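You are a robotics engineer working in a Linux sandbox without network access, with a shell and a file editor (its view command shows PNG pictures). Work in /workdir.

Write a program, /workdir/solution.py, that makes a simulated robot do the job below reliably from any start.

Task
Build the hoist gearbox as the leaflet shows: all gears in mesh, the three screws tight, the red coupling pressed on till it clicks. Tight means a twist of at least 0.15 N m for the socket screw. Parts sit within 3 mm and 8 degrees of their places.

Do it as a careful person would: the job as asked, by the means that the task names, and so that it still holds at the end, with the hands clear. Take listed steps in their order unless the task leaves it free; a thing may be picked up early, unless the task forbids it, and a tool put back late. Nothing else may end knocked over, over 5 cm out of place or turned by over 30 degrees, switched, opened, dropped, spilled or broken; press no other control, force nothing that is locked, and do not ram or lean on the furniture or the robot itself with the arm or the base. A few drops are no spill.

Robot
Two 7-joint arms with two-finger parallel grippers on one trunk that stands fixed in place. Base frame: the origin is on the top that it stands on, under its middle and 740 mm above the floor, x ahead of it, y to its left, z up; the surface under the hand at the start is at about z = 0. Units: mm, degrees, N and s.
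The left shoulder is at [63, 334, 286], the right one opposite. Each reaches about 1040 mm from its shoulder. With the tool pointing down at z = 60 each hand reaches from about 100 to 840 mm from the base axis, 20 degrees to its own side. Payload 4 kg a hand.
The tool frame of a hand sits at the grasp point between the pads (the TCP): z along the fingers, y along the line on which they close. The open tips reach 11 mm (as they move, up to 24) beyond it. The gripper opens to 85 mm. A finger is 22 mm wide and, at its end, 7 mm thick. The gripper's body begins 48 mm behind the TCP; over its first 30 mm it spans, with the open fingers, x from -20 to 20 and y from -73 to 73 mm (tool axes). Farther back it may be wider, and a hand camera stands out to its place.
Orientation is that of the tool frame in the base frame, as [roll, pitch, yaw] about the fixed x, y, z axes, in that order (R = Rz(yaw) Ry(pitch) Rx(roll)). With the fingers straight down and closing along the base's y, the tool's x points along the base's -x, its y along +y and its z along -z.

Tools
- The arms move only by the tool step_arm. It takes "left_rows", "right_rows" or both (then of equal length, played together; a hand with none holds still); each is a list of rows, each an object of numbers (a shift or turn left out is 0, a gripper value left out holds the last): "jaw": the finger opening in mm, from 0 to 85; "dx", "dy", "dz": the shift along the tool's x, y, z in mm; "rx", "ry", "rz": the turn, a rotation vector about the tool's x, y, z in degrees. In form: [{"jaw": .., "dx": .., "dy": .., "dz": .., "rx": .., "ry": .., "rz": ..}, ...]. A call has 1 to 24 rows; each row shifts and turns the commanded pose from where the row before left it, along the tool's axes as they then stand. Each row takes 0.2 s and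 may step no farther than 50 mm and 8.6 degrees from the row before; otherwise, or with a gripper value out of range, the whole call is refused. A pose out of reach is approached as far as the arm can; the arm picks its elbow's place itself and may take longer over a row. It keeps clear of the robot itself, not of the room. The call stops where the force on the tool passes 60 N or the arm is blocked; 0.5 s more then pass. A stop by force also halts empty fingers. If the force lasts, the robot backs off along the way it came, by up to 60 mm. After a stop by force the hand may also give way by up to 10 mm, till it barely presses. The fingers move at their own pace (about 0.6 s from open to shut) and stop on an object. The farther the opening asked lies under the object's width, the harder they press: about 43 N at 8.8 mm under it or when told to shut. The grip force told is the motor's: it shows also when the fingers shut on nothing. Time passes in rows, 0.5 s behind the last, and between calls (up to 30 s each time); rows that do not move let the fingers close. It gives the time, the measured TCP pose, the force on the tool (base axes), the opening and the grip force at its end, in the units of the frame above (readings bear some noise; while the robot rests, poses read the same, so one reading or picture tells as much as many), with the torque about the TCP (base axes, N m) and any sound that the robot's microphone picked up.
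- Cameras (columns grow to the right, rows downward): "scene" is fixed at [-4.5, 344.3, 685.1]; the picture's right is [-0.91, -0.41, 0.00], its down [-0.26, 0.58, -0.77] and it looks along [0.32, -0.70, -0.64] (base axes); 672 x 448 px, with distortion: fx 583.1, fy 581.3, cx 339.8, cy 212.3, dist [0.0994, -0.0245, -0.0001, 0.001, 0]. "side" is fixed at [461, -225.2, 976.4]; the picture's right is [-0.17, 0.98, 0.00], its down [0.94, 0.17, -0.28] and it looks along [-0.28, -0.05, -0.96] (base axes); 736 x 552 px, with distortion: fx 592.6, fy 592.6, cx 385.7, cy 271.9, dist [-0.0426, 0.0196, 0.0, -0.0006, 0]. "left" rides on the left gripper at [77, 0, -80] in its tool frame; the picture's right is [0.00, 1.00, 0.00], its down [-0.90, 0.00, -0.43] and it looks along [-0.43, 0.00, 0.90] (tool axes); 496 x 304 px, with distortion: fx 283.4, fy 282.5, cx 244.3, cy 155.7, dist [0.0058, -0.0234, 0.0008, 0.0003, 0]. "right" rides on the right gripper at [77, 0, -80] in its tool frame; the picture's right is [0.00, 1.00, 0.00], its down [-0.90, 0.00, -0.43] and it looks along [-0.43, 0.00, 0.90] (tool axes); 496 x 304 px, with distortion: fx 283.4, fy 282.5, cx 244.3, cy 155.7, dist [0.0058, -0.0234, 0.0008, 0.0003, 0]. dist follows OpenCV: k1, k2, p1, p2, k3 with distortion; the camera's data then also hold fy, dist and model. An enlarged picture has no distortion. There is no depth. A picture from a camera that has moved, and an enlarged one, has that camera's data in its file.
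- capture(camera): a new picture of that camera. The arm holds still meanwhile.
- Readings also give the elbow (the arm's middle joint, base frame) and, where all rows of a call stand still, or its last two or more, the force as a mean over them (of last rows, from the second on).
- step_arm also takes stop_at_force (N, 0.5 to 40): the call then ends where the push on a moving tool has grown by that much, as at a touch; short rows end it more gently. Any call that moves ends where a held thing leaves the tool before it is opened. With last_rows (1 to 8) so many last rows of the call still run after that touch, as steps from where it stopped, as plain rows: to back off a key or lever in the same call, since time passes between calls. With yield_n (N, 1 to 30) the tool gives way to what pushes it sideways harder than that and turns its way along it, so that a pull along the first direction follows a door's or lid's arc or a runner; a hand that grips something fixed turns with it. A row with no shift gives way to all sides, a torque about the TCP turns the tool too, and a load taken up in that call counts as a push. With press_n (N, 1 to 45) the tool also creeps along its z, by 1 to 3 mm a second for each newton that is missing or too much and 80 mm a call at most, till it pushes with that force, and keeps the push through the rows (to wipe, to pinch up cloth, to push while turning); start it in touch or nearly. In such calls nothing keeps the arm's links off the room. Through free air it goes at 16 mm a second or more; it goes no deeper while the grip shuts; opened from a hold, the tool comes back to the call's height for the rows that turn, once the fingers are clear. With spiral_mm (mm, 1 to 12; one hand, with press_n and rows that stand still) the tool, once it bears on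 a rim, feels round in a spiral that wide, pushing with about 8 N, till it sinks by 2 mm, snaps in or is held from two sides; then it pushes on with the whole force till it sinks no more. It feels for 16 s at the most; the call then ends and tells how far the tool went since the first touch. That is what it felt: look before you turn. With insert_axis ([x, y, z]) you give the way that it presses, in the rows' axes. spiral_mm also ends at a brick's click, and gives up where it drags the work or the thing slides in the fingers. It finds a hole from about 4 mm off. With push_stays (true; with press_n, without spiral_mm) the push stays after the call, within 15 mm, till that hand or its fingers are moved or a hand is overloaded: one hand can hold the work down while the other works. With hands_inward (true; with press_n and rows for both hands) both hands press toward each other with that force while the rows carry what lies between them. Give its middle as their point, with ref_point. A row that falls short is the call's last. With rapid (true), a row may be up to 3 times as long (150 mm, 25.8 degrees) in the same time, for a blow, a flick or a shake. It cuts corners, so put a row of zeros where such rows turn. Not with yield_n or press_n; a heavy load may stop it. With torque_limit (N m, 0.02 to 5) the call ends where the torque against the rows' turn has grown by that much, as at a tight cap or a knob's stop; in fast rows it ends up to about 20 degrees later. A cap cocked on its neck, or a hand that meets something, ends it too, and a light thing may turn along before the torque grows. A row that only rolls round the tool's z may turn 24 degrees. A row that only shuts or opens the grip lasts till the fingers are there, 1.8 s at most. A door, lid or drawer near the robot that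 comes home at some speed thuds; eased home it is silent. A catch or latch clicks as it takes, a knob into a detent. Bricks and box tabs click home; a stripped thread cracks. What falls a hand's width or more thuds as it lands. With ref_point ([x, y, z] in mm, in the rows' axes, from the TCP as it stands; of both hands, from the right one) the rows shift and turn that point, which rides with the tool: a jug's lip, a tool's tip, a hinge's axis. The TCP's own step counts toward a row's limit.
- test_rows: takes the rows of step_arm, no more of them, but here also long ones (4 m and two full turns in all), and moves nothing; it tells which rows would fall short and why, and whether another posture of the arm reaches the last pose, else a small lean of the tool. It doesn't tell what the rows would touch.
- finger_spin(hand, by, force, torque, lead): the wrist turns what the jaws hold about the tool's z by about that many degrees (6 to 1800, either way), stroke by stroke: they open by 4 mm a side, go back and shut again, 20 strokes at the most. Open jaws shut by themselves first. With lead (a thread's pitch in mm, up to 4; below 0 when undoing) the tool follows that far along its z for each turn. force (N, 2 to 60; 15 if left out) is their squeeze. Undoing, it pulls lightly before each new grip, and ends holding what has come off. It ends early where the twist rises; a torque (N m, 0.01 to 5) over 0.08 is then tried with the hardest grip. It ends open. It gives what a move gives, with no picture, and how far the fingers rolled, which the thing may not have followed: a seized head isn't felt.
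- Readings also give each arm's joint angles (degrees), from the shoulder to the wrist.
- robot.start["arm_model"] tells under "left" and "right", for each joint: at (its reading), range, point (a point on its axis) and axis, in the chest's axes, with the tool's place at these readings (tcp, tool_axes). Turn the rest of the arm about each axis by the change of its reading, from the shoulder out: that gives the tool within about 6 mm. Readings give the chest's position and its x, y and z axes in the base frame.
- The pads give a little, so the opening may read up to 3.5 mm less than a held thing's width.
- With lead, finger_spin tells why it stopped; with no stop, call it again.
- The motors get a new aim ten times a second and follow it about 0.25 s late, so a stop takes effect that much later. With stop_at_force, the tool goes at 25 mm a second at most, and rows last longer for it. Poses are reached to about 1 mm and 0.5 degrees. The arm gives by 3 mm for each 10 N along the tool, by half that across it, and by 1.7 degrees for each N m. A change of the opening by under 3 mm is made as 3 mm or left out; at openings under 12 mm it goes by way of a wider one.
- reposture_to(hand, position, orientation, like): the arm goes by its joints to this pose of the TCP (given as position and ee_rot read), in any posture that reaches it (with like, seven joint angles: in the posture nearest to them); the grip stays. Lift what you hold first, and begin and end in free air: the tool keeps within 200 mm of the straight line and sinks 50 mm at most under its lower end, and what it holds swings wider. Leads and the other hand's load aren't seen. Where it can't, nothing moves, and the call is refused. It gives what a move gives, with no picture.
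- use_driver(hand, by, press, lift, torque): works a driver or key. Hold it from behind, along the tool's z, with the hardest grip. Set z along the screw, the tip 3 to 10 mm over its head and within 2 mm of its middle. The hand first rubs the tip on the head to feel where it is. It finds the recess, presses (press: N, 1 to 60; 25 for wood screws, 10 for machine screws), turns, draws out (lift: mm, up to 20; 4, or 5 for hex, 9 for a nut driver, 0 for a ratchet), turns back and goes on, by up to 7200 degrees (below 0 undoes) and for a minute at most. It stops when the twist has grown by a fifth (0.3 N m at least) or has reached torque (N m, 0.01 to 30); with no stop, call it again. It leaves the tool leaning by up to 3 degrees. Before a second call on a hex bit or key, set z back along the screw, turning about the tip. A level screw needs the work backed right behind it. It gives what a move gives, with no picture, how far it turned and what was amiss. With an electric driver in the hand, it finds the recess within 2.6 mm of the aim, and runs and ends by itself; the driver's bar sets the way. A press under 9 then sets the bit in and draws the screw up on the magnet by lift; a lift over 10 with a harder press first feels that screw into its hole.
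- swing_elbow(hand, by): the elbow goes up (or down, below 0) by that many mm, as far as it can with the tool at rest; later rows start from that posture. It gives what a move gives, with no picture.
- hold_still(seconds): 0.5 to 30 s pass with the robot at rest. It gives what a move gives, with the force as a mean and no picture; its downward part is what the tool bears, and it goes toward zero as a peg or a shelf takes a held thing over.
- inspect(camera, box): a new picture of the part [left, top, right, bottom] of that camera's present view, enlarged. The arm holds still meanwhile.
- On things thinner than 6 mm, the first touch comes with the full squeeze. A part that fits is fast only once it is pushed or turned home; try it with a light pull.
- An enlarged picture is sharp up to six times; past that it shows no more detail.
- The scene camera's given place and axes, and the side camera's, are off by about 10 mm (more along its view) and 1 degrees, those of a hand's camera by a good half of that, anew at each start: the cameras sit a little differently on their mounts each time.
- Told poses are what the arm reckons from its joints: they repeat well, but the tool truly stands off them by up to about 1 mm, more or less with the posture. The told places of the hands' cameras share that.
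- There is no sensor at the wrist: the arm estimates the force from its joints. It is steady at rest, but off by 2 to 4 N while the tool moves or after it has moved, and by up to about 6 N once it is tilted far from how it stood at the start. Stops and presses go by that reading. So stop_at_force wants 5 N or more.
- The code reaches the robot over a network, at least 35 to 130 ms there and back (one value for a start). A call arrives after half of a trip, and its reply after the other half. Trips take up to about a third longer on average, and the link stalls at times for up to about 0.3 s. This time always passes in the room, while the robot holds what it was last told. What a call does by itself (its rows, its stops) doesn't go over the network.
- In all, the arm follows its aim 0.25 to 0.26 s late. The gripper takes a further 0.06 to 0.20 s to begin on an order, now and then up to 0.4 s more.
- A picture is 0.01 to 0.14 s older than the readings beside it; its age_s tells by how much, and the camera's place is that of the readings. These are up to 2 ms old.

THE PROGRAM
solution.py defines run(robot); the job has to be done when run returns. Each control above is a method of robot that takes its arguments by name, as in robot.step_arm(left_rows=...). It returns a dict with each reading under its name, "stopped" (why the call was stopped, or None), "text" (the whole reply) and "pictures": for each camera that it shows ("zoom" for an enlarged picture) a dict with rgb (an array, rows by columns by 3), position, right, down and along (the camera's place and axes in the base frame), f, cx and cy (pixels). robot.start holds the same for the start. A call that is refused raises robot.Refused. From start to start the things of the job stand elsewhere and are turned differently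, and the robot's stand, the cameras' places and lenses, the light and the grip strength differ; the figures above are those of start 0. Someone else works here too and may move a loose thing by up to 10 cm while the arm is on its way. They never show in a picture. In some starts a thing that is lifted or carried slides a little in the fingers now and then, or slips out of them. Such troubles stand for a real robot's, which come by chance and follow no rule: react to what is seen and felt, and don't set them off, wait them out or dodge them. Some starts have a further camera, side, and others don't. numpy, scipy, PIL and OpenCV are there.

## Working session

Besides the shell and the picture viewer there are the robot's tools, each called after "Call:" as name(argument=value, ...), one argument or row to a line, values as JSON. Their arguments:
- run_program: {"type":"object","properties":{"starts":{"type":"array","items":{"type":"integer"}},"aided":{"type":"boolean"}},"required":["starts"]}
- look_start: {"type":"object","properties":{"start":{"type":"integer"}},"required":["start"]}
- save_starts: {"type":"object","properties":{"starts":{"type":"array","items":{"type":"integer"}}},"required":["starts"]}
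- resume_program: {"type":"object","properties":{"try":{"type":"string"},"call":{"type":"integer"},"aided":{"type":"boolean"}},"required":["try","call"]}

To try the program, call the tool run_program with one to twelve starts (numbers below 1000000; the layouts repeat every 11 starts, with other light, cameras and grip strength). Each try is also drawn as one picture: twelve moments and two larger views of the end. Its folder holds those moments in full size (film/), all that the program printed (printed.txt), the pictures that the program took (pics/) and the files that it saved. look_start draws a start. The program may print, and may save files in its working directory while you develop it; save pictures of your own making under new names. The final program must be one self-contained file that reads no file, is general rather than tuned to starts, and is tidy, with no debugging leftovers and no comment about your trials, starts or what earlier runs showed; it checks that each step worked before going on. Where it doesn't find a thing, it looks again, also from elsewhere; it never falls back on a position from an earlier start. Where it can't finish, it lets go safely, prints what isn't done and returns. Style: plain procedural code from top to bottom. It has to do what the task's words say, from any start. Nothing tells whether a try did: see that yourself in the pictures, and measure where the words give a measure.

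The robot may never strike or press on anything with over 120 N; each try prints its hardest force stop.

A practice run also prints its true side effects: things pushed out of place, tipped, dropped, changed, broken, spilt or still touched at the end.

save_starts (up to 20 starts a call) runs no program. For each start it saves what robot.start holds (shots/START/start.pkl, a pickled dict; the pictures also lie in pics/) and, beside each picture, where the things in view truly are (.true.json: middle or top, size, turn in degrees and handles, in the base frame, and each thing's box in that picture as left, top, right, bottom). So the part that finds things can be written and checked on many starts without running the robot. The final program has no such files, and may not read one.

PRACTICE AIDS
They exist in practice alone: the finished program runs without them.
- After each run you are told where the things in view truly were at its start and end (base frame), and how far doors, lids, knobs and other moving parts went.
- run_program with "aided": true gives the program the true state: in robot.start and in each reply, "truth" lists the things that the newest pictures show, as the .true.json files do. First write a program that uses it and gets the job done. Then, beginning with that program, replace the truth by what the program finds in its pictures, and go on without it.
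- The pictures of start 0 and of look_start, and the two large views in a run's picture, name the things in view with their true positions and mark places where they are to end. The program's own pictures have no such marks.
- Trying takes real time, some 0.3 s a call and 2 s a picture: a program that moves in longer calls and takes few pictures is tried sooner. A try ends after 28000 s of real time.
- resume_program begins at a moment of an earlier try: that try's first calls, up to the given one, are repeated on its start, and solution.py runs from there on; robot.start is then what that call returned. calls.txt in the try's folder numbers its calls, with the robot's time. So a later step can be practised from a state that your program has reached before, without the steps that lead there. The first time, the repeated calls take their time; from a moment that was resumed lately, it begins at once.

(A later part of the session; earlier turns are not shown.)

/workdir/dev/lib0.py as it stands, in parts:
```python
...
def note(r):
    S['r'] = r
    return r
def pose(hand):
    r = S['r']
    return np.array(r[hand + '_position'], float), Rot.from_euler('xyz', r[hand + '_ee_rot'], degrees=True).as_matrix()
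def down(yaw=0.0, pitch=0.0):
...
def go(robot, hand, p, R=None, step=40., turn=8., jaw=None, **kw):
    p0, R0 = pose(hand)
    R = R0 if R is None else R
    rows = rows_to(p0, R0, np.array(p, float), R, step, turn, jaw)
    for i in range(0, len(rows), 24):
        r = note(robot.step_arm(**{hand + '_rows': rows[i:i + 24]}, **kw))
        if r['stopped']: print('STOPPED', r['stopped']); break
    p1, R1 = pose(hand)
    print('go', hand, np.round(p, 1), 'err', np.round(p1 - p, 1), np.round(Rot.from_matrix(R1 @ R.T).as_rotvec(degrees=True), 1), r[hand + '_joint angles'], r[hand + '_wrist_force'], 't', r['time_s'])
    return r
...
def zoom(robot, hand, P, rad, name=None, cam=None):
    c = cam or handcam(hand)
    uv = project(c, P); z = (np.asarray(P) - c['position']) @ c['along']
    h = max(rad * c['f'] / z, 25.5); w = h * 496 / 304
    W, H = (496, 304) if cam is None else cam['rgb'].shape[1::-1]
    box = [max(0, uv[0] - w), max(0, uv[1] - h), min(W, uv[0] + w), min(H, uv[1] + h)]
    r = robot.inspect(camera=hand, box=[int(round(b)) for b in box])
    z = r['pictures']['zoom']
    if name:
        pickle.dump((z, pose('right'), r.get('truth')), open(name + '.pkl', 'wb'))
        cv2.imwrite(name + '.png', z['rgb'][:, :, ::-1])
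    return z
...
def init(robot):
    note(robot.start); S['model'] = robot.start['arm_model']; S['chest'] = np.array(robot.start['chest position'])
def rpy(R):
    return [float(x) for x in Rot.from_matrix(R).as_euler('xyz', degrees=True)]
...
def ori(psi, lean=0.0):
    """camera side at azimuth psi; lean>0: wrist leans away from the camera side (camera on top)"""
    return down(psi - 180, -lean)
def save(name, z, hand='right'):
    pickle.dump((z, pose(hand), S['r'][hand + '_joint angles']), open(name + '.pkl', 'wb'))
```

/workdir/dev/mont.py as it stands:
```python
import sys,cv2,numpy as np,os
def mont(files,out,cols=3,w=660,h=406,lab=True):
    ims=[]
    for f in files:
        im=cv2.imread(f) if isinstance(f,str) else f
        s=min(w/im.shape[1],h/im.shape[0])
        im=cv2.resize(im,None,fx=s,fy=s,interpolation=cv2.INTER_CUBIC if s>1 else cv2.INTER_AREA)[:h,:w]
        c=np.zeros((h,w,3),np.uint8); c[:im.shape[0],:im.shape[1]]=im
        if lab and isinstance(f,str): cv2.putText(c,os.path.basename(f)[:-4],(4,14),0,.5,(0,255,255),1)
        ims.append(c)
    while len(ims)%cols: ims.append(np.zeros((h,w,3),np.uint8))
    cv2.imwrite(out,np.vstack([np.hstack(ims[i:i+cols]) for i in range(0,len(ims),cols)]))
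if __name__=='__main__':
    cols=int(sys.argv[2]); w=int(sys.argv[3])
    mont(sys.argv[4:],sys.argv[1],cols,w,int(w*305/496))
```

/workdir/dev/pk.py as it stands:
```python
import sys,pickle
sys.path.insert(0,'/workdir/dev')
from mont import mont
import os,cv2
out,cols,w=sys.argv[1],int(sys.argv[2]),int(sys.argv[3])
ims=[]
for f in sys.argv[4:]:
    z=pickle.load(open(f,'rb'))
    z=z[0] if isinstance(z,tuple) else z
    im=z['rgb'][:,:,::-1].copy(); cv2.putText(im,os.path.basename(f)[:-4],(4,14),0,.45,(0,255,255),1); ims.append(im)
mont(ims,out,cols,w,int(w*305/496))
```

View /workdir/v/a.png

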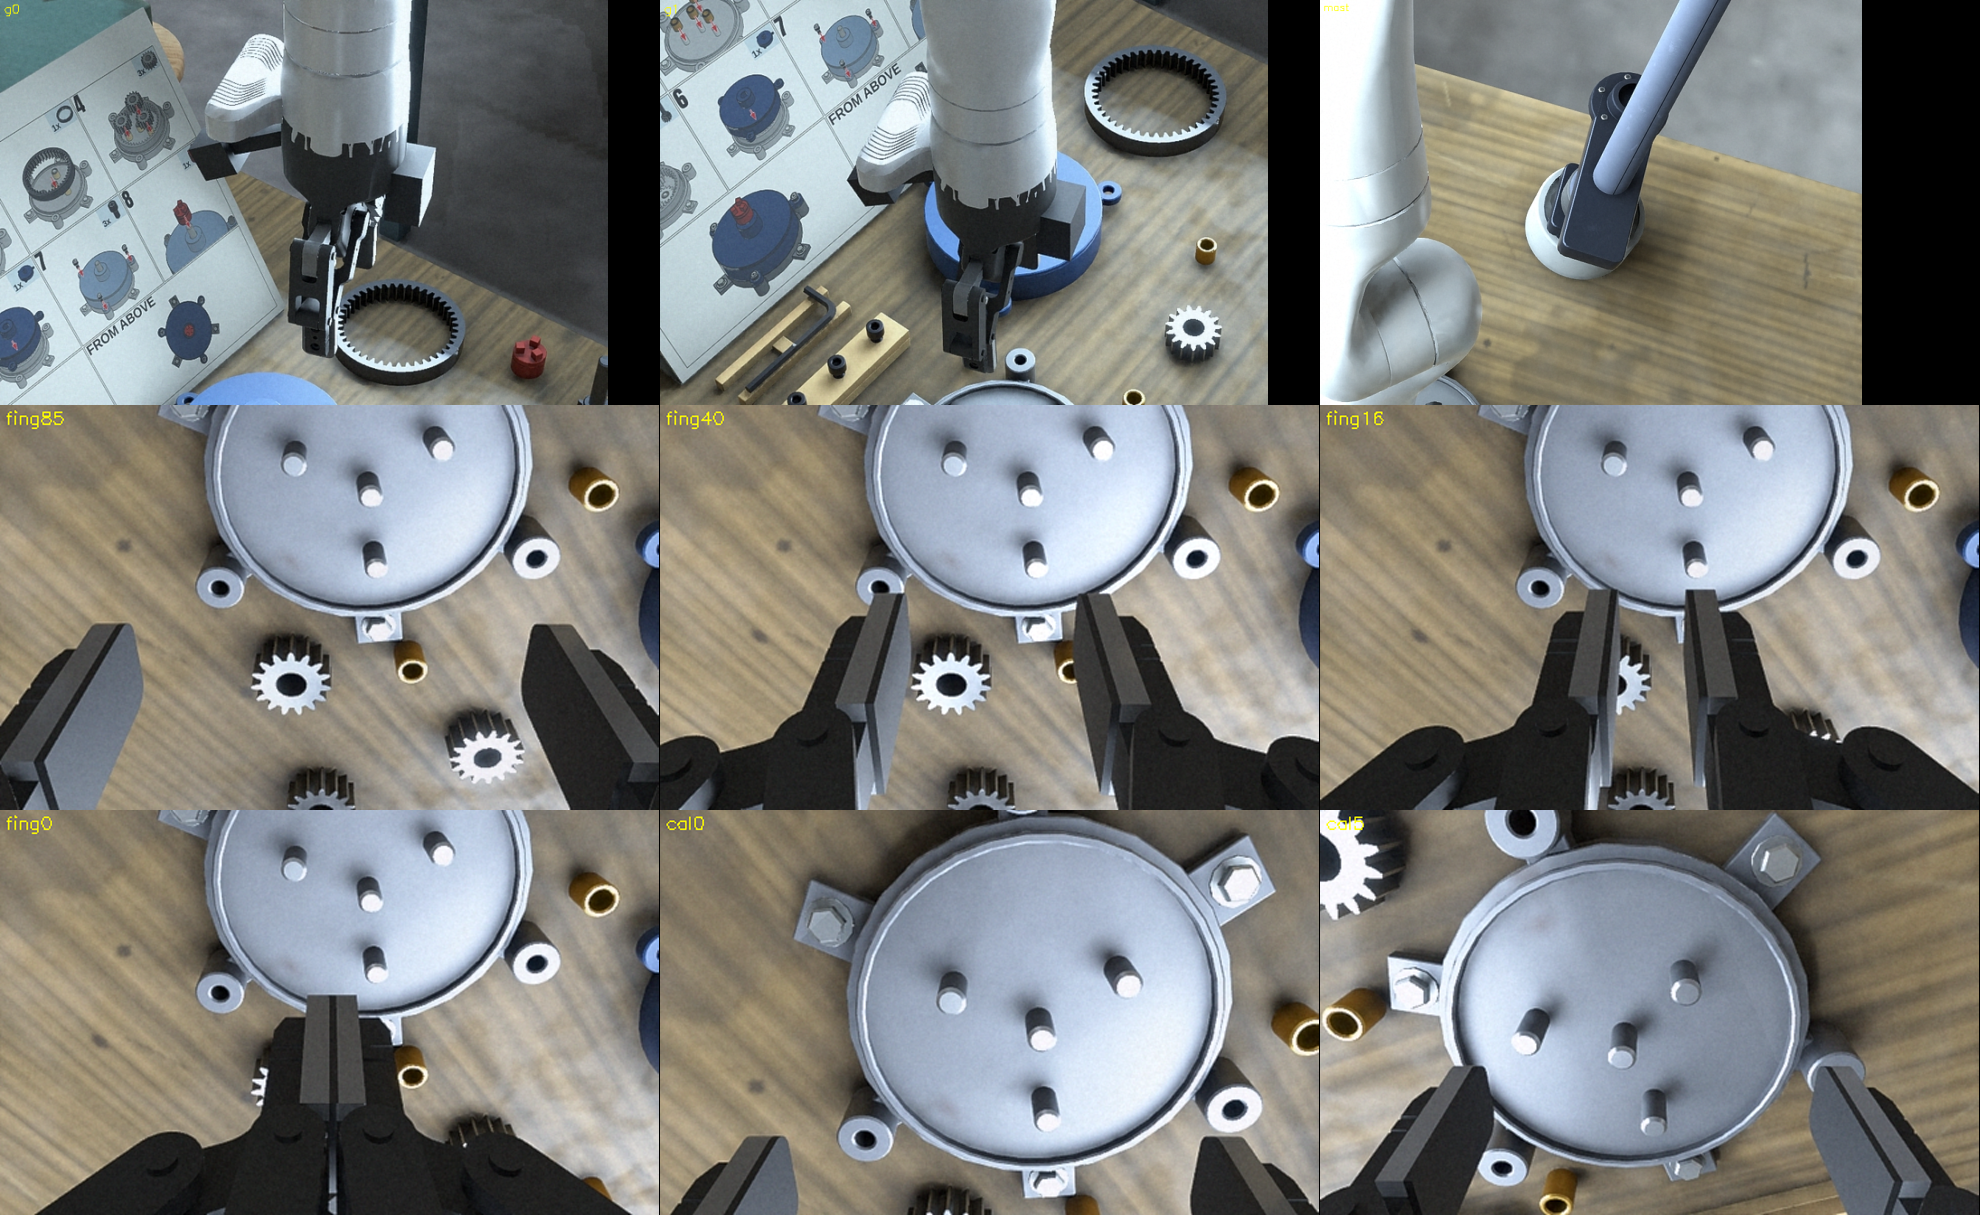

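```bash
cd /workdir; cat > dev/vis0.py <<'EOF'
import numpy as np, cv2, pickle
from scipy.spatial.transform import Rotation as Rot
from scipy.optimize import least_squares
from scipy.ndimage import map_coordinates
def load(f):
    z, (p, R), q = pickle.load(open(f, 'rb'))
    v = dict(z); v['C'] = np.stack([z['right'], z['down'], z['along']], 1); v['p'] = p; v['R'] = R; v['q'] = q
    U,_,Vt=np.linalg.svd(v['C']); v['C']=U@Vt
    im = np.sqrt(z['rgb'].astype(np.float32) / 255 + 0.01)
    g = cv2.GaussianBlur(im, (0, 0), 0.8)
    v['gx'] = cv2.Sobel(g, -1, 1, 0, ksize=3) / 8; v['gy'] = cv2.Sobel(g, -1, 0, 1, ksize=3) / 8
    return v
def cam(v, he):
    # he: shift (camera axes) and turn (deg, camera axes)
    return v['position'] + v['C'] @ he[:3], v['C'] @ Rot.from_rotvec(he[3:6], degrees=True).as_matrix()
OFF = 0.0
def proj(v, he, P):
    c, C = cam(v, he); d = (P - c) @ C
    return d[..., :2] / d[..., 2:] * v['f'] + [v['cx'] + OFF, v['cy'] + OFF]
def circle(c, r, z, n=48, a0=0, a1=360):
    a = np.radians(np.linspace(a0, a1, n, endpoint=False))
    return np.stack([c[0] + r * np.cos(a), c[1] + r * np.sin(a), z + 0 * a], 1), np.stack([-np.sin(a), np.cos(a), 0 * a], 1)
def samp(im, uv):
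    s = uv.shape[:-1]; m = uv.reshape(-1, 2).astype(np.float32)
    n = len(m); w = 1000; pad = (-n) % w
    m = np.vstack([m, np.zeros((pad, 2), np.float32)]).reshape(-1, w, 2)
    o = cv2.remap(im, m[..., 0], m[..., 1], cv2.INTER_CUBIC, borderValue=0)
    return o.reshape(n + pad, -1)[:n].reshape(*s, -1)
def edges(v, he, P, T, reach, thr=0.008):
    uv = proj(v, he, P); t = proj(v, he, P + 0.1 * T) - uv
    n = np.stack([t[:, 1], -t[:, 0]], 1); n /= np.linalg.norm(n, axis=1, keepdims=True)
    s = np.arange(-reach - .25, reach + .3, .25)
    q = uv[:, None] + s[None, :, None] * n[:, None]
    g = np.linalg.norm(samp(v['gx'], q) * n[:, 0, None, None] + samp(v['gy'], q) * n[:, 1, None, None], axis=2)
    pk = np.zeros_like(g); pk[:, 1:-1] = np.where((g[:, 1:-1] >= g[:, :-2]) & (g[:, 1:-1] > g[:, 2:]), g[:, 1:-1], 0)
    k = np.argmax(pk * np.exp(-.5 * (s / reach * 1.2) ** 2), 1); i = np.arange(len(P))
    H, W = v['rgb'].shape[:2]
    ok = (pk[i, k] > thr) & (uv[:, 0] > 3) & (uv[:, 0] < W - 4) & (uv[:, 1] > 3) & (uv[:, 1] < H - 4)
    return uv + s[k, None] * n, n, ok, pk[i, k]
def draw(v, he, P, sc=3, im=None, col=(0, 0, 255)):
    if im is None: im = cv2.resize(v['rgb'][:, :, ::-1], None, fx=sc, fy=sc, interpolation=cv2.INTER_CUBIC)
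    for u in (proj(v, he, P) + .5) * sc - .5:
        if np.all(np.abs(u) < 9000): cv2.circle(im, (int(u[0] * 16), int(u[1] * 16)), 14, col, -1, cv2.LINE_AA, 4)
    return im
def rect(v, he, c, z, half, res):
    a = np.arange(-half, half + 1e-6, res)
    X, Y = np.meshgrid(c[0] + a, c[1] - a)
    uv = proj(v, he, np.stack([X, Y, z + 0 * X], -1)).astype(np.float32)
    return cv2.remap(v['rgb'], uv[..., 0], uv[..., 1], cv2.INTER_CUBIC)
EOF
python3 - <<'EOF'
import sys; sys.path.insert(0,'/workdir/dev')
from vis0 import *; from mont import mont
ims=[]
for i in (0,1,3,4,7,8):
    v=load(f'/workdir/runs/005_start1/cal{i}.pkl')
    im=rect(v,np.zeros(6),(245,-75),28,100,1/3)[:,:,::-1].copy()
    for k in range(0,601,30):
        cv2.line(im,(k,295),(k,305),(0,0,255)); cv2.line(im,(295,k),(305,k),(0,0,255))
    ims.append(im)
    print(v['R'].T@(v['position']-v['p']), (v['R'].T@v['C']).round(4).ravel(), v['f'])
mont(ims,'/workdir/v/a.png',3,601,601)
EOF
```

```text
[ 7.63751167e+01  3.93701953e-02 -8.05000000e+01] [-2.000e-04 -9.019e-01 -4.320e-01  1.000e+00  4.000e-04 -1.100e-03
  1.200e-03 -4.320e-01  9.019e-01] 414.1
[ 76.32620166   0.10908662 -80.7340637 ] [-4.000e-04 -9.019e-01 -4.319e-01  1.000e+00 -2.000e-04 -5.000e-04
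  4.000e-04 -4.319e-01  9.019e-01] 569.8
[ 76.18414341   0.30028697 -80.83456018] [-1.000e-03 -9.022e-01 -4.312e-01  1.000e+00 -2.000e-04 -1.900e-03
  1.600e-03 -4.312e-01  9.022e-01] 412.9
[ 76.28754716   0.14194657 -80.7       ] [ 2.000e-04 -9.032e-01 -4.292e-01  1.000e+00  3.000e-04 -1.000e-04
  2.000e-04 -4.292e-01  9.032e-01] 412.9
[ 76.3596171    0.1070395  -80.53333111] [-1.000e-03 -9.022e-01 -4.313e-01  1.000e+00 -1.300e-03  5.000e-04
 -1.000e-03 -4.313e-01  9.022e-01] 412.9
[ 76.06705308   0.11591569 -80.3       ] [-5.000e-04 -9.027e-01 -4.303e-01  1.000e+00 -1.300e-03  1.600e-03
 -2.000e-03 -4.303e-01  9.027e-01] 412.9
```

View /workdir/v/a.png

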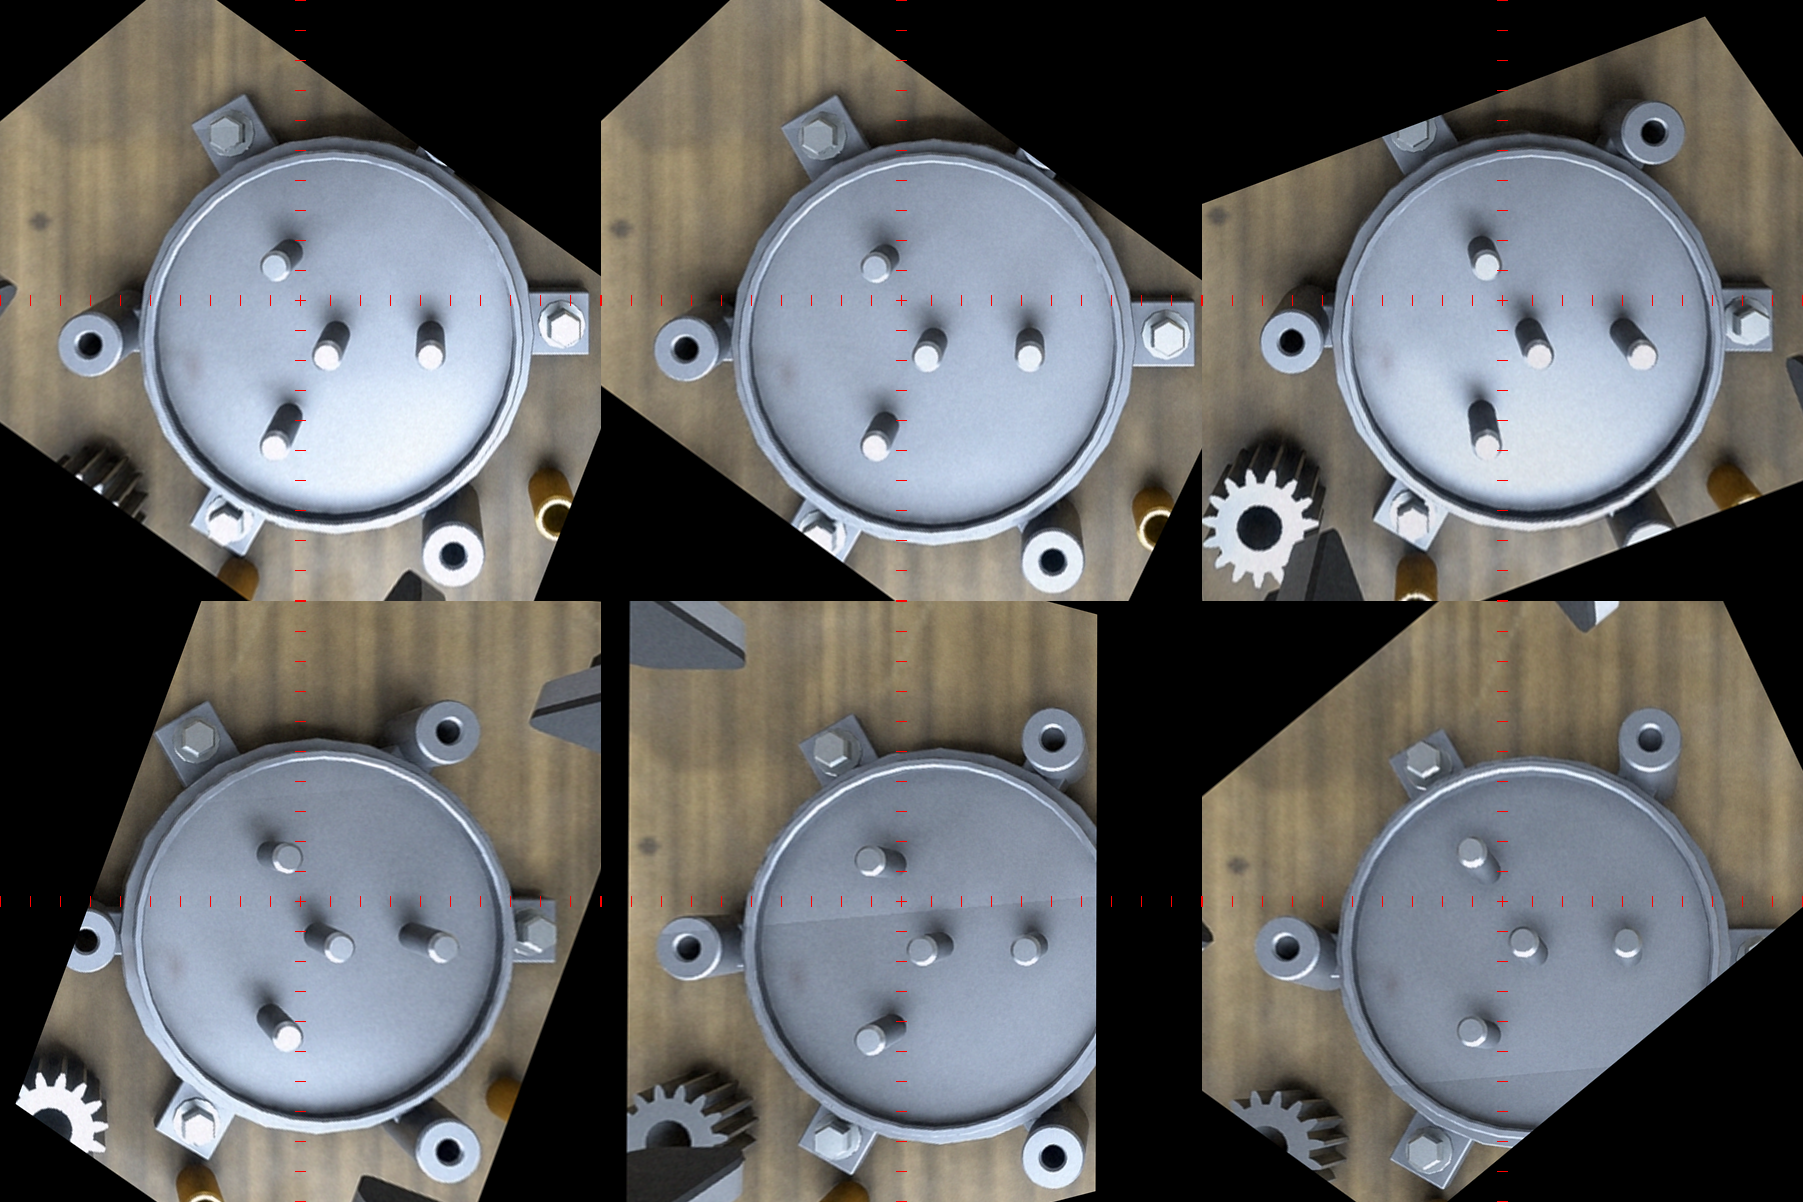

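```bash
cd /workdir; cat >> dev/vis0.py <<'EOF'
def score(v, he, P, T):
    uv = proj(v, he, P); t = proj(v, he, P + 0.1 * T) - uv; t /= np.linalg.norm(t, axis=-1, keepdims=True)
    if 'F' not in v:
        gx, gy = v['gx'], v['gy']
        a = (gx * gx - gy * gy).sum(2); b = (2 * gx * gy).sum(2); m = (gx * gx + gy * gy).sum(2) + 0.02 ** 2
        v['F'] = cv2.GaussianBlur(np.dstack([a / m, b / m]), (0, 0), 0.8)
    f = samp(v['F'], uv)
    return (f[..., 0] * (t[..., 1] ** 2 - t[..., 0] ** 2) - 2 * f[..., 1] * t[..., 0] * t[..., 1]).mean(-1)
def search(v, he, P, T, half, step):
    a = np.arange(-half, half + 1e-6, step); D = np.stack([*np.meshgrid(a, a), np.zeros((len(a),) * 2)], -1).reshape(-1, 3)
    s = score(v, he, P + D[:, None], T); k = s.argmax()
    return D[k], s[k]
def cat(L):
    return np.vstack([l[0] for l in L]), np.vstack([l[1] for l in L])
EOF
cat > dev/ba.py <<'EOF'
import sys; sys.path.insert(0,'/workdir/dev')
from vis0 import *; from mont import mont
V=[load(f'/workdir/runs/005_start1/cal{z}{i}.pkl') for i in range(13) for z in ('','z')]
def model(g):
    x,y,yaw,zp,zb,Rb,rp,ro,rh,Rp=g
    u=lambda a:np.array([np.cos(np.radians(a+yaw)),np.sin(np.radians(a+yaw))])
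    c=np.array([x,y])
    L=[circle(c,rp,zp,24)]+[circle(c+Rp*u(a),rp,zp,24) for a in (0,120,240)]
    for a in (60,180,300): L+=[circle(c+Rb*u(a),ro,zb,36),circle(c+Rb*u(a),rh,zb,24)]
    return cat(L)
g=np.array([255,-90,0,29,26,80,4,10,4.5,33.75]); he=np.zeros(6)
P,T=model(g); D=[]
for v in V:
    d,s=search(v,he,P,T,9,.5); D.append(d)
for it,reach in enumerate((4,3,3,2,2,1.5,1.5)):
    P,T=model(g)
    E=[edges(v,he,P+(d if it==0 else 0),T,reach) for v,d in zip(V,D)]
    def res(x):
        P,T=model(x[6:])
        return np.concatenate([((proj(v,x[:6],P)-e[0])*e[1]).sum(1)[e[2]] for v,e in zip(V,E)])
    r=least_squares(res,np.r_[he,g],loss='cauchy',f_scale=.7)
    he,g=r.x[:6],r.x[6:]; print(reach,he.round(2),g.round(2),np.median(np.abs(r.fun)).round(2))
pickle.dump((he,g),open('/workdir/dev/he1.pkl','wb'))
for i,v in enumerate(V):
    P,T=model(g); d=np.zeros(3)
    for reach in (3,2,1.5):
        e=edges(v,he,P+d,T,reach)
        r=least_squares(lambda d:((proj(v,he,P+d)-e[0])*e[1]).sum(1)[e[2]],d,loss='cauchy',f_scale=.5); d=r.x
    print(i//2,d.round(2),e[2].sum(),np.median(np.abs(r.fun)).round(2), end=' | ' if i%2==0 else '\n')
mont([draw(V[i],he,P,2) for i in (1,4,11,23)],'/workdir/v/a.png',2,992,610)
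EOF
python3 dev/ba.py
```

```text
4 [ 0.34  0.79 -1.28  0.65 -0.37  0.16] [254.68 -90.44  -0.27  31.96  23.28  82.82   4.31  10.59   4.02  33.59] 1.03
3 [-0.05  1.18 -0.81  0.69 -0.26  0.13] [ 2.5467e+02 -9.0400e+01 -1.7000e-01  3.2290e+01  2.3470e+01  8.2750e+01
  4.4500e+00  1.0670e+01  4.0900e+00  3.3500e+01] 0.65
3 [-0.12  1.06 -0.7   0.64 -0.25  0.09] [ 2.5466e+02 -9.0300e+01 -1.3000e-01  3.2130e+01  2.3580e+01  8.2650e+01
  4.5900e+00  1.0690e+01  4.0900e+00  3.3550e+01] 0.6
2 [-0.15  1.08 -0.77  0.61 -0.25  0.07] [ 2.5466e+02 -9.0190e+01 -1.2000e-01  3.2190e+01  2.3820e+01  8.2540e+01
  4.7000e+00  1.0710e+01  4.0600e+00  3.3600e+01] 0.52
2 [-0.21  1.22 -0.85  0.63 -0.23  0.07] [ 2.5464e+02 -9.0120e+01 -1.3000e-01  3.2420e+01  2.4010e+01  8.2470e+01
  4.7600e+00  1.0730e+01  4.0400e+00  3.3600e+01] 0.5
1.5 [-0.27  1.27 -0.92  0.65 -0.22  0.07] [ 2.5465e+02 -9.0070e+01 -1.3000e-01  3.2500e+01  2.3980e+01  8.2500e+01
  4.8000e+00  1.0770e+01  4.0200e+00  3.3600e+01] 0.46
1.5 [-0.32  1.26 -0.98  0.66 -0.21  0.08] [ 2.5466e+02 -9.0040e+01 -1.3000e-01  3.2500e+01  2.3860e+01  8.2560e+01
  4.8500e+00  1.0810e+01  4.0200e+00  3.3600e+01] 0.45
0 [0.09 0.17 0.09] 207 0.32 | 0 [0.06 0.15 0.03] 113 0.52
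1 [-0.1   0.21  0.59] 209 0.36 | 1 [-0.16  0.35  0.96] 90 0.48
2 [0.23 0.28 0.28] 244 0.33 | 2 [0.06 0.13 0.14] 143 0.48
3 [ 0.01 -0.16 -0.02] 211 0.27 | 3 [ 0.16 -0.19 -0.18] 116 0.37
4 [-0.42  0.1  -0.15] 249 0.26 | 4 [-0.09  0.19 -0.17] 115 0.3
5 [ 0.03 -0.21 -0.16] 224 0.27 | 5 [ 0.38 -0.03 -0.27] 102 0.27
6 [ 0.09 -0.06 -0.19] 208 0.28 | 6 [ 0.23  0.05 -0.06] 119 0.49
7 [0.2  0.01 0.07] 262 0.26 | 7 [-0.12  0.04 -0.26] 86 0.53
8 [-0.08  0.06 -0.11] 214 0.24 | 8 [-0.23  0.25 -0.19] 145 0.33
9 [ 0.16  0.21 -0.27] 192 0.26 | 9 [-0.03  0.36 -0.27] 142 0.32
10 [-0.14  0.05  0.04] 214 0.29 | 10 [-0.52  0.05 -0.44] 91 0.48
11 [ 0.18 -0.15  0.17] 243 0.27 | 11 [ 0.03 -0.2   0.25] 88 0.46
12 [-0.    0.07  0.22] 212 0.26 | 12 [-0.07 -0.    0.1 ] 154 0.46
```

View /workdir/v/a.png

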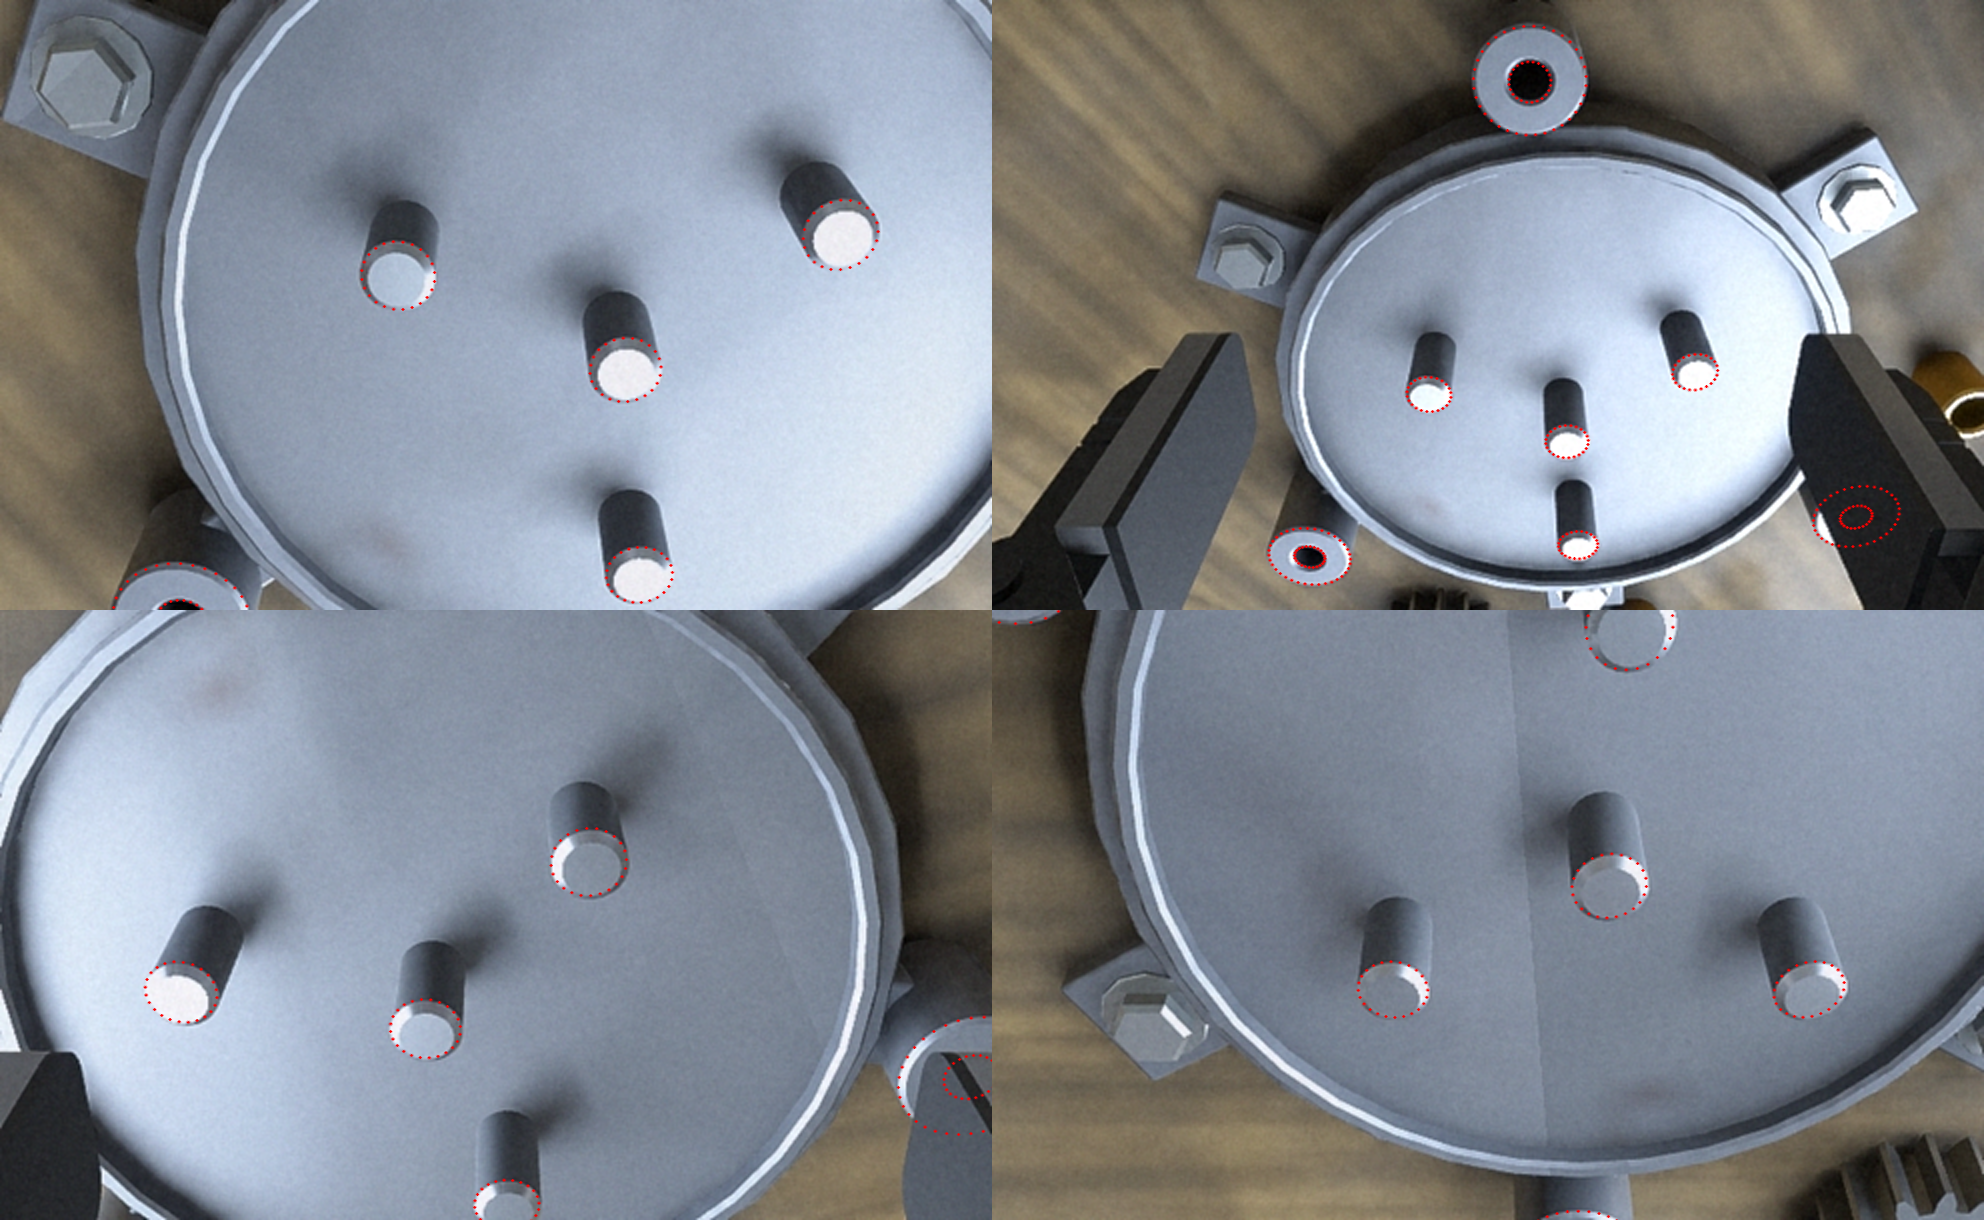

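```bash
cd /workdir; cat dev/lib0.py > solution.py; cat >> solution.py <<'EOF'
def run(robot):
    init(robot)
    go(robot, 'left', [400, 330, 350])
    r = note(robot.reposture_to(hand='right', position=[300, -250, 250], orientation=rpy(ori(20)), like=[20,10,0,110,0,60,0]))
    H = np.array([255, -90, 25.]); n = 0
    for psi, lean, z, dx, dy in [(54,0,120,0,0),(54,0,200,0,0),(110,0,120,0,0),(160,0,100,0,0),(110,20,120,0,0),(0,0,120,0,0),(-50,0,100,0,0),(0,-20,120,0,0),(54,-30,100,0,0)]:
        go(robot, 'right', [255+dx, -90+dy, z], ori(psi, lean))
        note(robot.hold_still(seconds=0.5))
        save(f'cal{n}', zoom(robot, 'right', H, 70)); save(f'calz{n}', zoom(robot, 'right', H, 42))
        save(f'boss{n}', zoom(robot, 'right', [296.2,-18.5,15], 25))
        n += 1
    def views(name, P, rad, az, z, extra=()):
        for n, (dp, lean, dz) in enumerate([(0,0,0),(70,0,0),(110,-25,0),(0,-30,0),(-70,-15,0),(-110,10,20)]):
            R = ori(az + dp, lean)
            go(robot, 'right', np.array(P) - R[:, 2] * (z + dz), R)
            note(robot.hold_still(seconds=0.5))
            save(f'{name}{n}', zoom(robot, 'right', P, rad))
            for nm, Q, r in extra: save(f'{nm}{n}', zoom(robot, 'right', Q, r))
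        go(robot, 'right', [P[0], P[1], 150], ori(az))
    views('screw', [395,-75,25], 20, 90, 90, [('key', [455,-75,13], 50)])
    go(robot, 'right', [340, -280, 150], ori(20))
    views('cover', [384,-280,30], 80, 0, 110, [('hub', [384,-280,45], 25), ('lug', [342.8,-208.6,5], 22), ('bush', [334,-156,8], 16)])
    views('ring', [383,-460,10], 68, -20, 90)
    views('coup', [267,-500,15], 22, -40, 110, [('sun', [188,-477,38], 45)])
    views('planet', [216,-269,10], 26, 20, 170, [('bushb', [252,-342,8], 16)])
EOF
cat > dev/prof.py <<'EOF'
import sys; sys.path.insert(0,'/workdir/dev')
from vis0 import *; from mont import mont
def profile(V,he,cs,rr,zz,res=.1,D=None):
    r=np.arange(*rr,res); z=np.arange(*zz,res); acc=np.zeros((len(z),len(r)))
    a=np.radians(np.arange(0,360,10)); U=np.stack([np.cos(a),np.sin(a),0*a],1); T=np.stack([-np.sin(a),np.cos(a),0*a],1)
    for i,v in enumerate(V):
        if 'G' not in v:
            gx,gy=v['gx'],v['gy']; v['G']=np.dstack([(gx*gx).sum(2),(gx*gy).sum(2),(gy*gy).sum(2)])
        for c in cs:
            P=r[None,:,None,None]*U+np.stack([c[0]+0*z,c[1]+0*z,z],1)[:,None,None]+(0 if D is None else D[i])
            uv=proj(v,he,P); t=proj(v,he,P+.1*T)-uv; t/=np.linalg.norm(t,axis=-1,keepdims=True)
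            n=np.stack([t[...,1],-t[...,0]],-1)
            def G(q):
                g=samp(v['G'],q); return np.sqrt(np.maximum(g[...,0]*n[...,0]**2+2*g[...,1]*n[...,0]*n[...,1]+g[...,2]*n[...,1]**2,0))
            g=G(uv); m=np.maximum(G(uv+n*1.0),G(uv-n*1.0))
            acc+=((g>m)&(g>.008)).mean(-1)
    acc/=len(V)*len(cs); acc=cv2.GaussianBlur(acc,(0,0),.7)
    from scipy.ndimage import maximum_filter
    pk=np.argwhere((acc==maximum_filter(acc,size=(int(1.6/res),int(.7/res))))&(acc>.5*acc.max()))
    out=sorted([(round(acc[i,j],2),round(r[j],2),round(z[i],2)) for i,j in pk],reverse=True)[:10]
    return [tuple(map(float,o)) for o in out],acc
EOF
```

```text
(no output)
```

Call:
run_program(
  starts=[12],
)

```text
start 12: the program crashed; ended at 41 s after 47 calls; force stops 0; side effects: none; picture: runs/006_start12/film.png
truly, at the start (base frame, mm): bronze bush middle [334.0, -156.0, 8.0], turned -100.0 degrees; bronze bush middle [215.0, -190.0, 8.0], turned -82.0 degrees; bronze bush middle [132.0, -347.0, 8.0], turned -104.0 degrees; bronze bush middle [252.0, -342.0, 8.0], turned -84.0 degrees; planet gear middle [159.0, -160.0, 8.0], turned -67.0 degrees; planet gear middle [216.0, -269.0, 8.0], turned -93.0 degrees; planet gear middle [112.0, -250.0, 8.0], turned -92.0 degrees; sun gear shaft middle [188.0, -477.0, 38.0], turned -126.0 degrees; ring gear middle [383.0, -460.0, 9.0], turned -93.0 degrees; gearbox cover middle [384.0, -280.0, 27.0], turned -30.0 degrees; socket screw middle [395.0, -35.0, 22.0], turned -90.0 degrees; socket screw middle [395.0, -75.0, 22.0], turned -90.0 degrees; socket screw middle [395.0, -115.0, 22.0], turned -90.0 degrees; drive coupling middle [267.0, -500.0, 15.0], turned -84.0 degrees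; hex key middle [455.0, -75.0, 13.0], turned -90.0 degrees; leaflet middle [584.0, -215.0, 133.0], turned -90.0 degrees
truly, at the end (base frame, mm): bronze bush middle [334.0, -156.0, 8.0], turned -100.0 degrees; bronze bush middle [215.0, -190.0, 8.0], turned -82.0 degrees; bronze bush middle [132.0, -347.0, 8.0], turned -104.0 degrees; bronze bush middle [252.0, -342.0, 8.0], turned -84.0 degrees; planet gear middle [159.0, -160.0, 8.0], turned -67.0 degrees; planet gear middle [216.0, -269.0, 8.0], turned -93.0 degrees; planet gear middle [112.0, -250.0, 8.0], turned -92.0 degrees; sun gear shaft middle [188.0, -477.0, 38.0], turned -126.0 degrees; ring gear middle [383.0, -460.0, 9.0], turned -93.0 degrees; gearbox cover middle [384.0, -280.0, 27.0], turned -30.0 degrees; socket screw middle [395.0, -35.0, 22.0], turned -90.0 degrees; socket screw middle [395.0, -75.0, 22.0], turned -90.0 degrees; socket screw middle [395.0, -115.0, 22.0], turned -90.0 degrees; drive coupling middle [267.0, -500.0, 15.0], turned -84.0 degrees; hex key middle [455.0, -75.0, 13.0], turned -90.0 degrees; thrust washer middle [420.0, 145.0, 12.0], turned -90.0 degrees
go left [400 330 350] err [ 0.2  0.  -0.5] [-0.1 -0.   0. ] [-37.4, 6.6, -41.7, 93.5, 4.4, 81.7, 175.3] [-0.1, -1.5, -0.3] t 3.5
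go right [255 -90 120] err [-0.1  0.5 -0.1] [ 0.1 -0.1 -0.3] [34.9, 19.2, -19.7, 126.6, 11.0, 35.7, -8.8] [0.3, -1.6, -0.2] t 13.2
go right [255 -90 200] err [ 0.7 -0.4  0.1] [0.1 0.1 0.2] [30.6, 9.6, -22.6, 118.9, 4.5, 52.4, -1.5] [0.0, 0.6, -1.1] t 15.6
go right [255 -90 120] err [-0.3  0.  -0.6] [0.2 0.2 0.1] [27.4, 20.6, -28.8, 126.4, 16.1, 36.4, 42.3] [1.7, 0.3, -0.1] t 18.8
go right [255 -90 100] err [0.  0.1 0.6] [-0.  -0.1  0.3] [20.0, 26.4, -40.2, 127.5, 29.9, 35.4, 78.1] [1.8, -0.4, 1.1] t 22.0
go right [255 -90 120] err [-0.3 -0.3 -0.5] [-0.  -0.2 -0.2] [-7.2, 25.1, -49.3, 134.1, 0.0, 22.2, 71.7] [0.8, -0.3, -0.2] t 25.2
go right [255 -90 120] err [-0.3 -0.2 -0.3] [-0.3  0.3  0.1] [53.7, 17.9, 3.8, 126.9, -2.0, 35.7, -48.4] [1.5, -0.5, 0.8] t 29.8
go right [255 -90 100] err [-0.4  0.3  0. ] [ 0.2 -0.2 -0.3] [63.6, 20.7, 16.1, 129.3, -10.9, 31.0, -89.3] [1.7, -0.6, 1.0] t 33.0
go right [255 -90 120] err [ 0.  -0.1  0.2] [0.4 0.  0.1] [37.1, 27.2, -1.4, 115.3, -14.8, 54.2, -27.9] [0.8, -1.7, 0.9] t 36.2
go right [255 -90 100] err [0.4 0.2 0.1] [-0.3  0.2  0.1] [45.3, 40.1, -9.9, 101.0, 6.5, 70.0, -4.5] [0.7, 0.4, 1.1] t 39.6
Traceback (most recent call last):
  File "solution.py", line 84, in run
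    save(f'boss{n}', zoom(robot, 'right', [296.2,-18.5,15], 25))
                     ~~~~^^^^^^^^^^^^^^^^^^^^^^^^^^^^^^^^^^^^^^
  File "solution.py", line 46, in zoom
    r = robot.inspect(camera=hand, box=[int(round(b)) for b in box])
Refused: -30 is not a number from 0 to 304
```

```bash
cd /workdir; python3 - <<'EOF'
for f in ('dev/lib0.py','solution.py'):
    s=open(f).read()
    s=s.replace("    box = [max(0, uv[0] - w), max(0, uv[1] - h), min(W, uv[0] + w), min(H, uv[1] + h)]","    w = min(w, W / 2); h = min(h, H / 2); uv = np.clip(uv, [w, h], [W - w, H - h])\n    box = [uv[0] - w, uv[1] - h, uv[0] + w, uv[1] + h]")
    s=s.replace("    print('go', hand,","    if np.linalg.norm(p1 - p) > 2: print('go', hand,")
    open(f,'w').write(s)
EOF
```

```text
(no output)
```

Call:
run_program(
  starts=[12],
)

```text
start 12: the program ran to its end; ended at 171 s after 179 calls; force stops 0; side effects: none; picture: runs/007_start12/film.png
truly, at the start (base frame, mm): bronze bush middle [334.0, -156.0, 8.0], turned -100.0 degrees; bronze bush middle [215.0, -190.0, 8.0], turned -82.0 degrees; bronze bush middle [132.0, -347.0, 8.0], turned -104.0 degrees; bronze bush middle [252.0, -342.0, 8.0], turned -84.0 degrees; planet gear middle [159.0, -160.0, 8.0], turned -67.0 degrees; planet gear middle [216.0, -269.0, 8.0], turned -93.0 degrees; planet gear middle [112.0, -250.0, 8.0], turned -92.0 degrees; sun gear shaft middle [188.0, -477.0, 38.0], turned -126.0 degrees; ring gear middle [383.0, -460.0, 9.0], turned -93.0 degrees; gearbox cover middle [384.0, -280.0, 27.0], turned -30.0 degrees; socket screw middle [395.0, -35.0, 22.0], turned -90.0 degrees; socket screw middle [395.0, -75.0, 22.0], turned -90.0 degrees; socket screw middle [395.0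, -115.0, 22.0], turned -90.0 degrees; drive coupling middle [267.0, -500.0, 15.0], turned -84.0 degrees; hex key middle [455.0, -75.0, 13.0], turned -90.0 degrees; leaflet middle [584.0, -215.0, 133.0], turned -90.0 degrees
truly, at the end (base frame, mm): bronze bush middle [334.0, -156.0, 8.0], turned -100.0 degrees; bronze bush middle [215.0, -190.0, 8.0], turned -82.0 degrees; bronze bush middle [132.0, -347.0, 8.0], turned -104.0 degrees; bronze bush middle [252.0, -342.0, 8.0], turned -84.0 degrees; planet gear middle [159.0, -160.0, 8.0], turned -67.0 degrees; planet gear middle [216.0, -269.0, 8.0], turned -93.0 degrees; planet gear middle [112.0, -250.0, 8.0], turned -92.0 degrees; sun gear shaft middle [188.0, -477.0, 38.0], turned -126.0 degrees; ring gear middle [383.0, -460.0, 9.0], turned -93.0 degrees; gearbox cover middle [384.0, -280.0, 27.0], turned -30.0 degrees; socket screw middle [395.0, -35.0, 22.0], turned -90.0 degrees; socket screw middle [395.0, -75.0, 22.0], turned -90.0 degrees; socket screw middle [395.0, -115.0, 22.0], turned -90.0 degrees; drive coupling middle [267.0, -500.0, 15.0], turned -84.0 degrees; leaflet middle [584.0, 305.0, 133.0], turned -90.0 degrees; wheel hub middle [400.0, 345.0, 34.0], turned -90.0 degrees
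```

```bash
cd /workdir; cat > dev/ba2.py <<'EOF'
import sys; sys.path.insert(0,'/workdir/dev')
from prof import *
d0='/workdir/runs/007_start12/'
V=[load(d0+f'{z}{i}.pkl') for i in range(9) for z in ('cal','calz','boss')]
def cs(g):
    x,y,yaw=g[:3]; u=lambda a:np.array([np.cos(np.radians(a+yaw)),np.sin(np.radians(a+yaw))]); c=np.array([x,y])
    return [c]+[c+g[5]*u(a) for a in (0,120,240)],[c+g[4]*u(a) for a in (60,180,300)]
def model(g):
    pins,bos=cs(g); zp,zb=g[3],g[6]
    L=[circle(c,g[7],zp-g[8],24) for c in pins]+[circle(c,g[9],zp,24) for c in pins]
    for c in bos: L+=[circle(c,g[10],zb-g[11],36),circle(c,g[12],zb,24)]
    return cat(L)
g=np.array([255,-90,0,34,82.6,33.75,24,5,1.2,3.8,11,.3,4.8]); he=np.zeros(6)
P,T=model(g)
W=V[::3]; D=[search(v,he,P,T,12,.5)[0] for v in W]
for it,reach in enumerate((3,3,2,2,1.5,1.5,1.5,1.5)):
    P,T=model(g); U=W if it<2 else V
    E=[edges(v,he,P+(D[i] if it==0 else 0),T,reach) for i,v in enumerate(U)]
    def res(x):
        P,T=model(np.r_[x[6:],g[len(x)-6:]])
        return np.concatenate([((proj(v,x[:6],P)-e[0])*e[1]).sum(1)[e[2]] for v,e in zip(U,E)])
    n=3 if it<3 else len(g)
    r=least_squares(res,np.r_[he,g[:n]],loss='cauchy',f_scale=.7)
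    he=r.x[:6]; g[:n]=r.x[6:]
np.set_printoptions(suppress=True,linewidth=200)
print(he.round(2),g.round(2),np.median(np.abs(r.fun)).round(2))
pickle.dump((he,g),open('/workdir/dev/he12.pkl','wb'))
D=[]
for i in range(9):
    P,T=model(g); d=np.zeros(3)
    for reach in (2,1.5):
        E=[edges(v,he,P+d,T,reach) for v in V[3*i:3*i+3]]
        r=least_squares(lambda d:np.concatenate([((proj(v,he,P+d)-e[0])*e[1]).sum(1)[e[2]] for v,e in zip(V[3*i:],E)]),d,loss='cauchy',f_scale=.5); d=r.x
    print(d.round(2),end=' '); D+=[d]*3
pins,bos=cs(g)
print('\npin',profile(V[1::3],he,pins,(2,7),(10,38),D=D[1::3])[0])
print('boss',profile(V[2::3],he,bos[:1],(2,13),(18,28),D=D[2::3])[0])
print('lip',profile(V[0::3],he,pins[:1],(58,72),(8,26),D=D[0::3])[0])
mont([draw(V[i],he,P,2) for i in (2,14)],'/workdir/v/a.png',2,992,610)
EOF
python3 dev/ba2.py; d=runs/007_start12;  python3 dev/pk.py v/b.png 4 496 $d/{screw,hub,lug,sun}{0,2,3}.pkl $d/{planet,ring,cover,key}3.pkl
```

```text
[ 1.11  0.87 -7.34  0.05  0.62 -1.  ] [254.85 -90.19   0.1   33.41  83.24  33.89  24.25   5.07   1.22   3.79  11.05   1.14   4.89] 0.26
[ 0.14 -0.02  0.1 ] [-0.12  0.06 -0.13] [0.1  0.22 0.26] [-0.03  0.05  0.33] [-0.08 -0.04  0.02] [-0.06 -0.04 -0.03] [ 0.05  0.06 -0.19] [ 0.03 -0.14  0.17] [0.   0.28 0.18] 
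pin [(0.75, 3.8, 33.4), (0.67, 5.0, 32.2), (0.45, 5.0, 15.9)]
boss [(0.55, 4.1, 23.3), (0.49, 5.0, 24.2), (0.48, 10.2, 24.2), (0.45, 11.1, 23.2)]
lip [(0.54, 62.9, 16.6), (0.52, 66.0, 20.7), (0.48, 64.1, 19.7), (0.47, 70.8, 15.2), (0.47, 63.0, 20.0), (0.41, 64.1, 21.0), (0.36, 67.2, 20.0), (0.34, 65.9, 16.0), (0.31, 65.6, 13.1), (0.3, 65.4, 9.6)]
```

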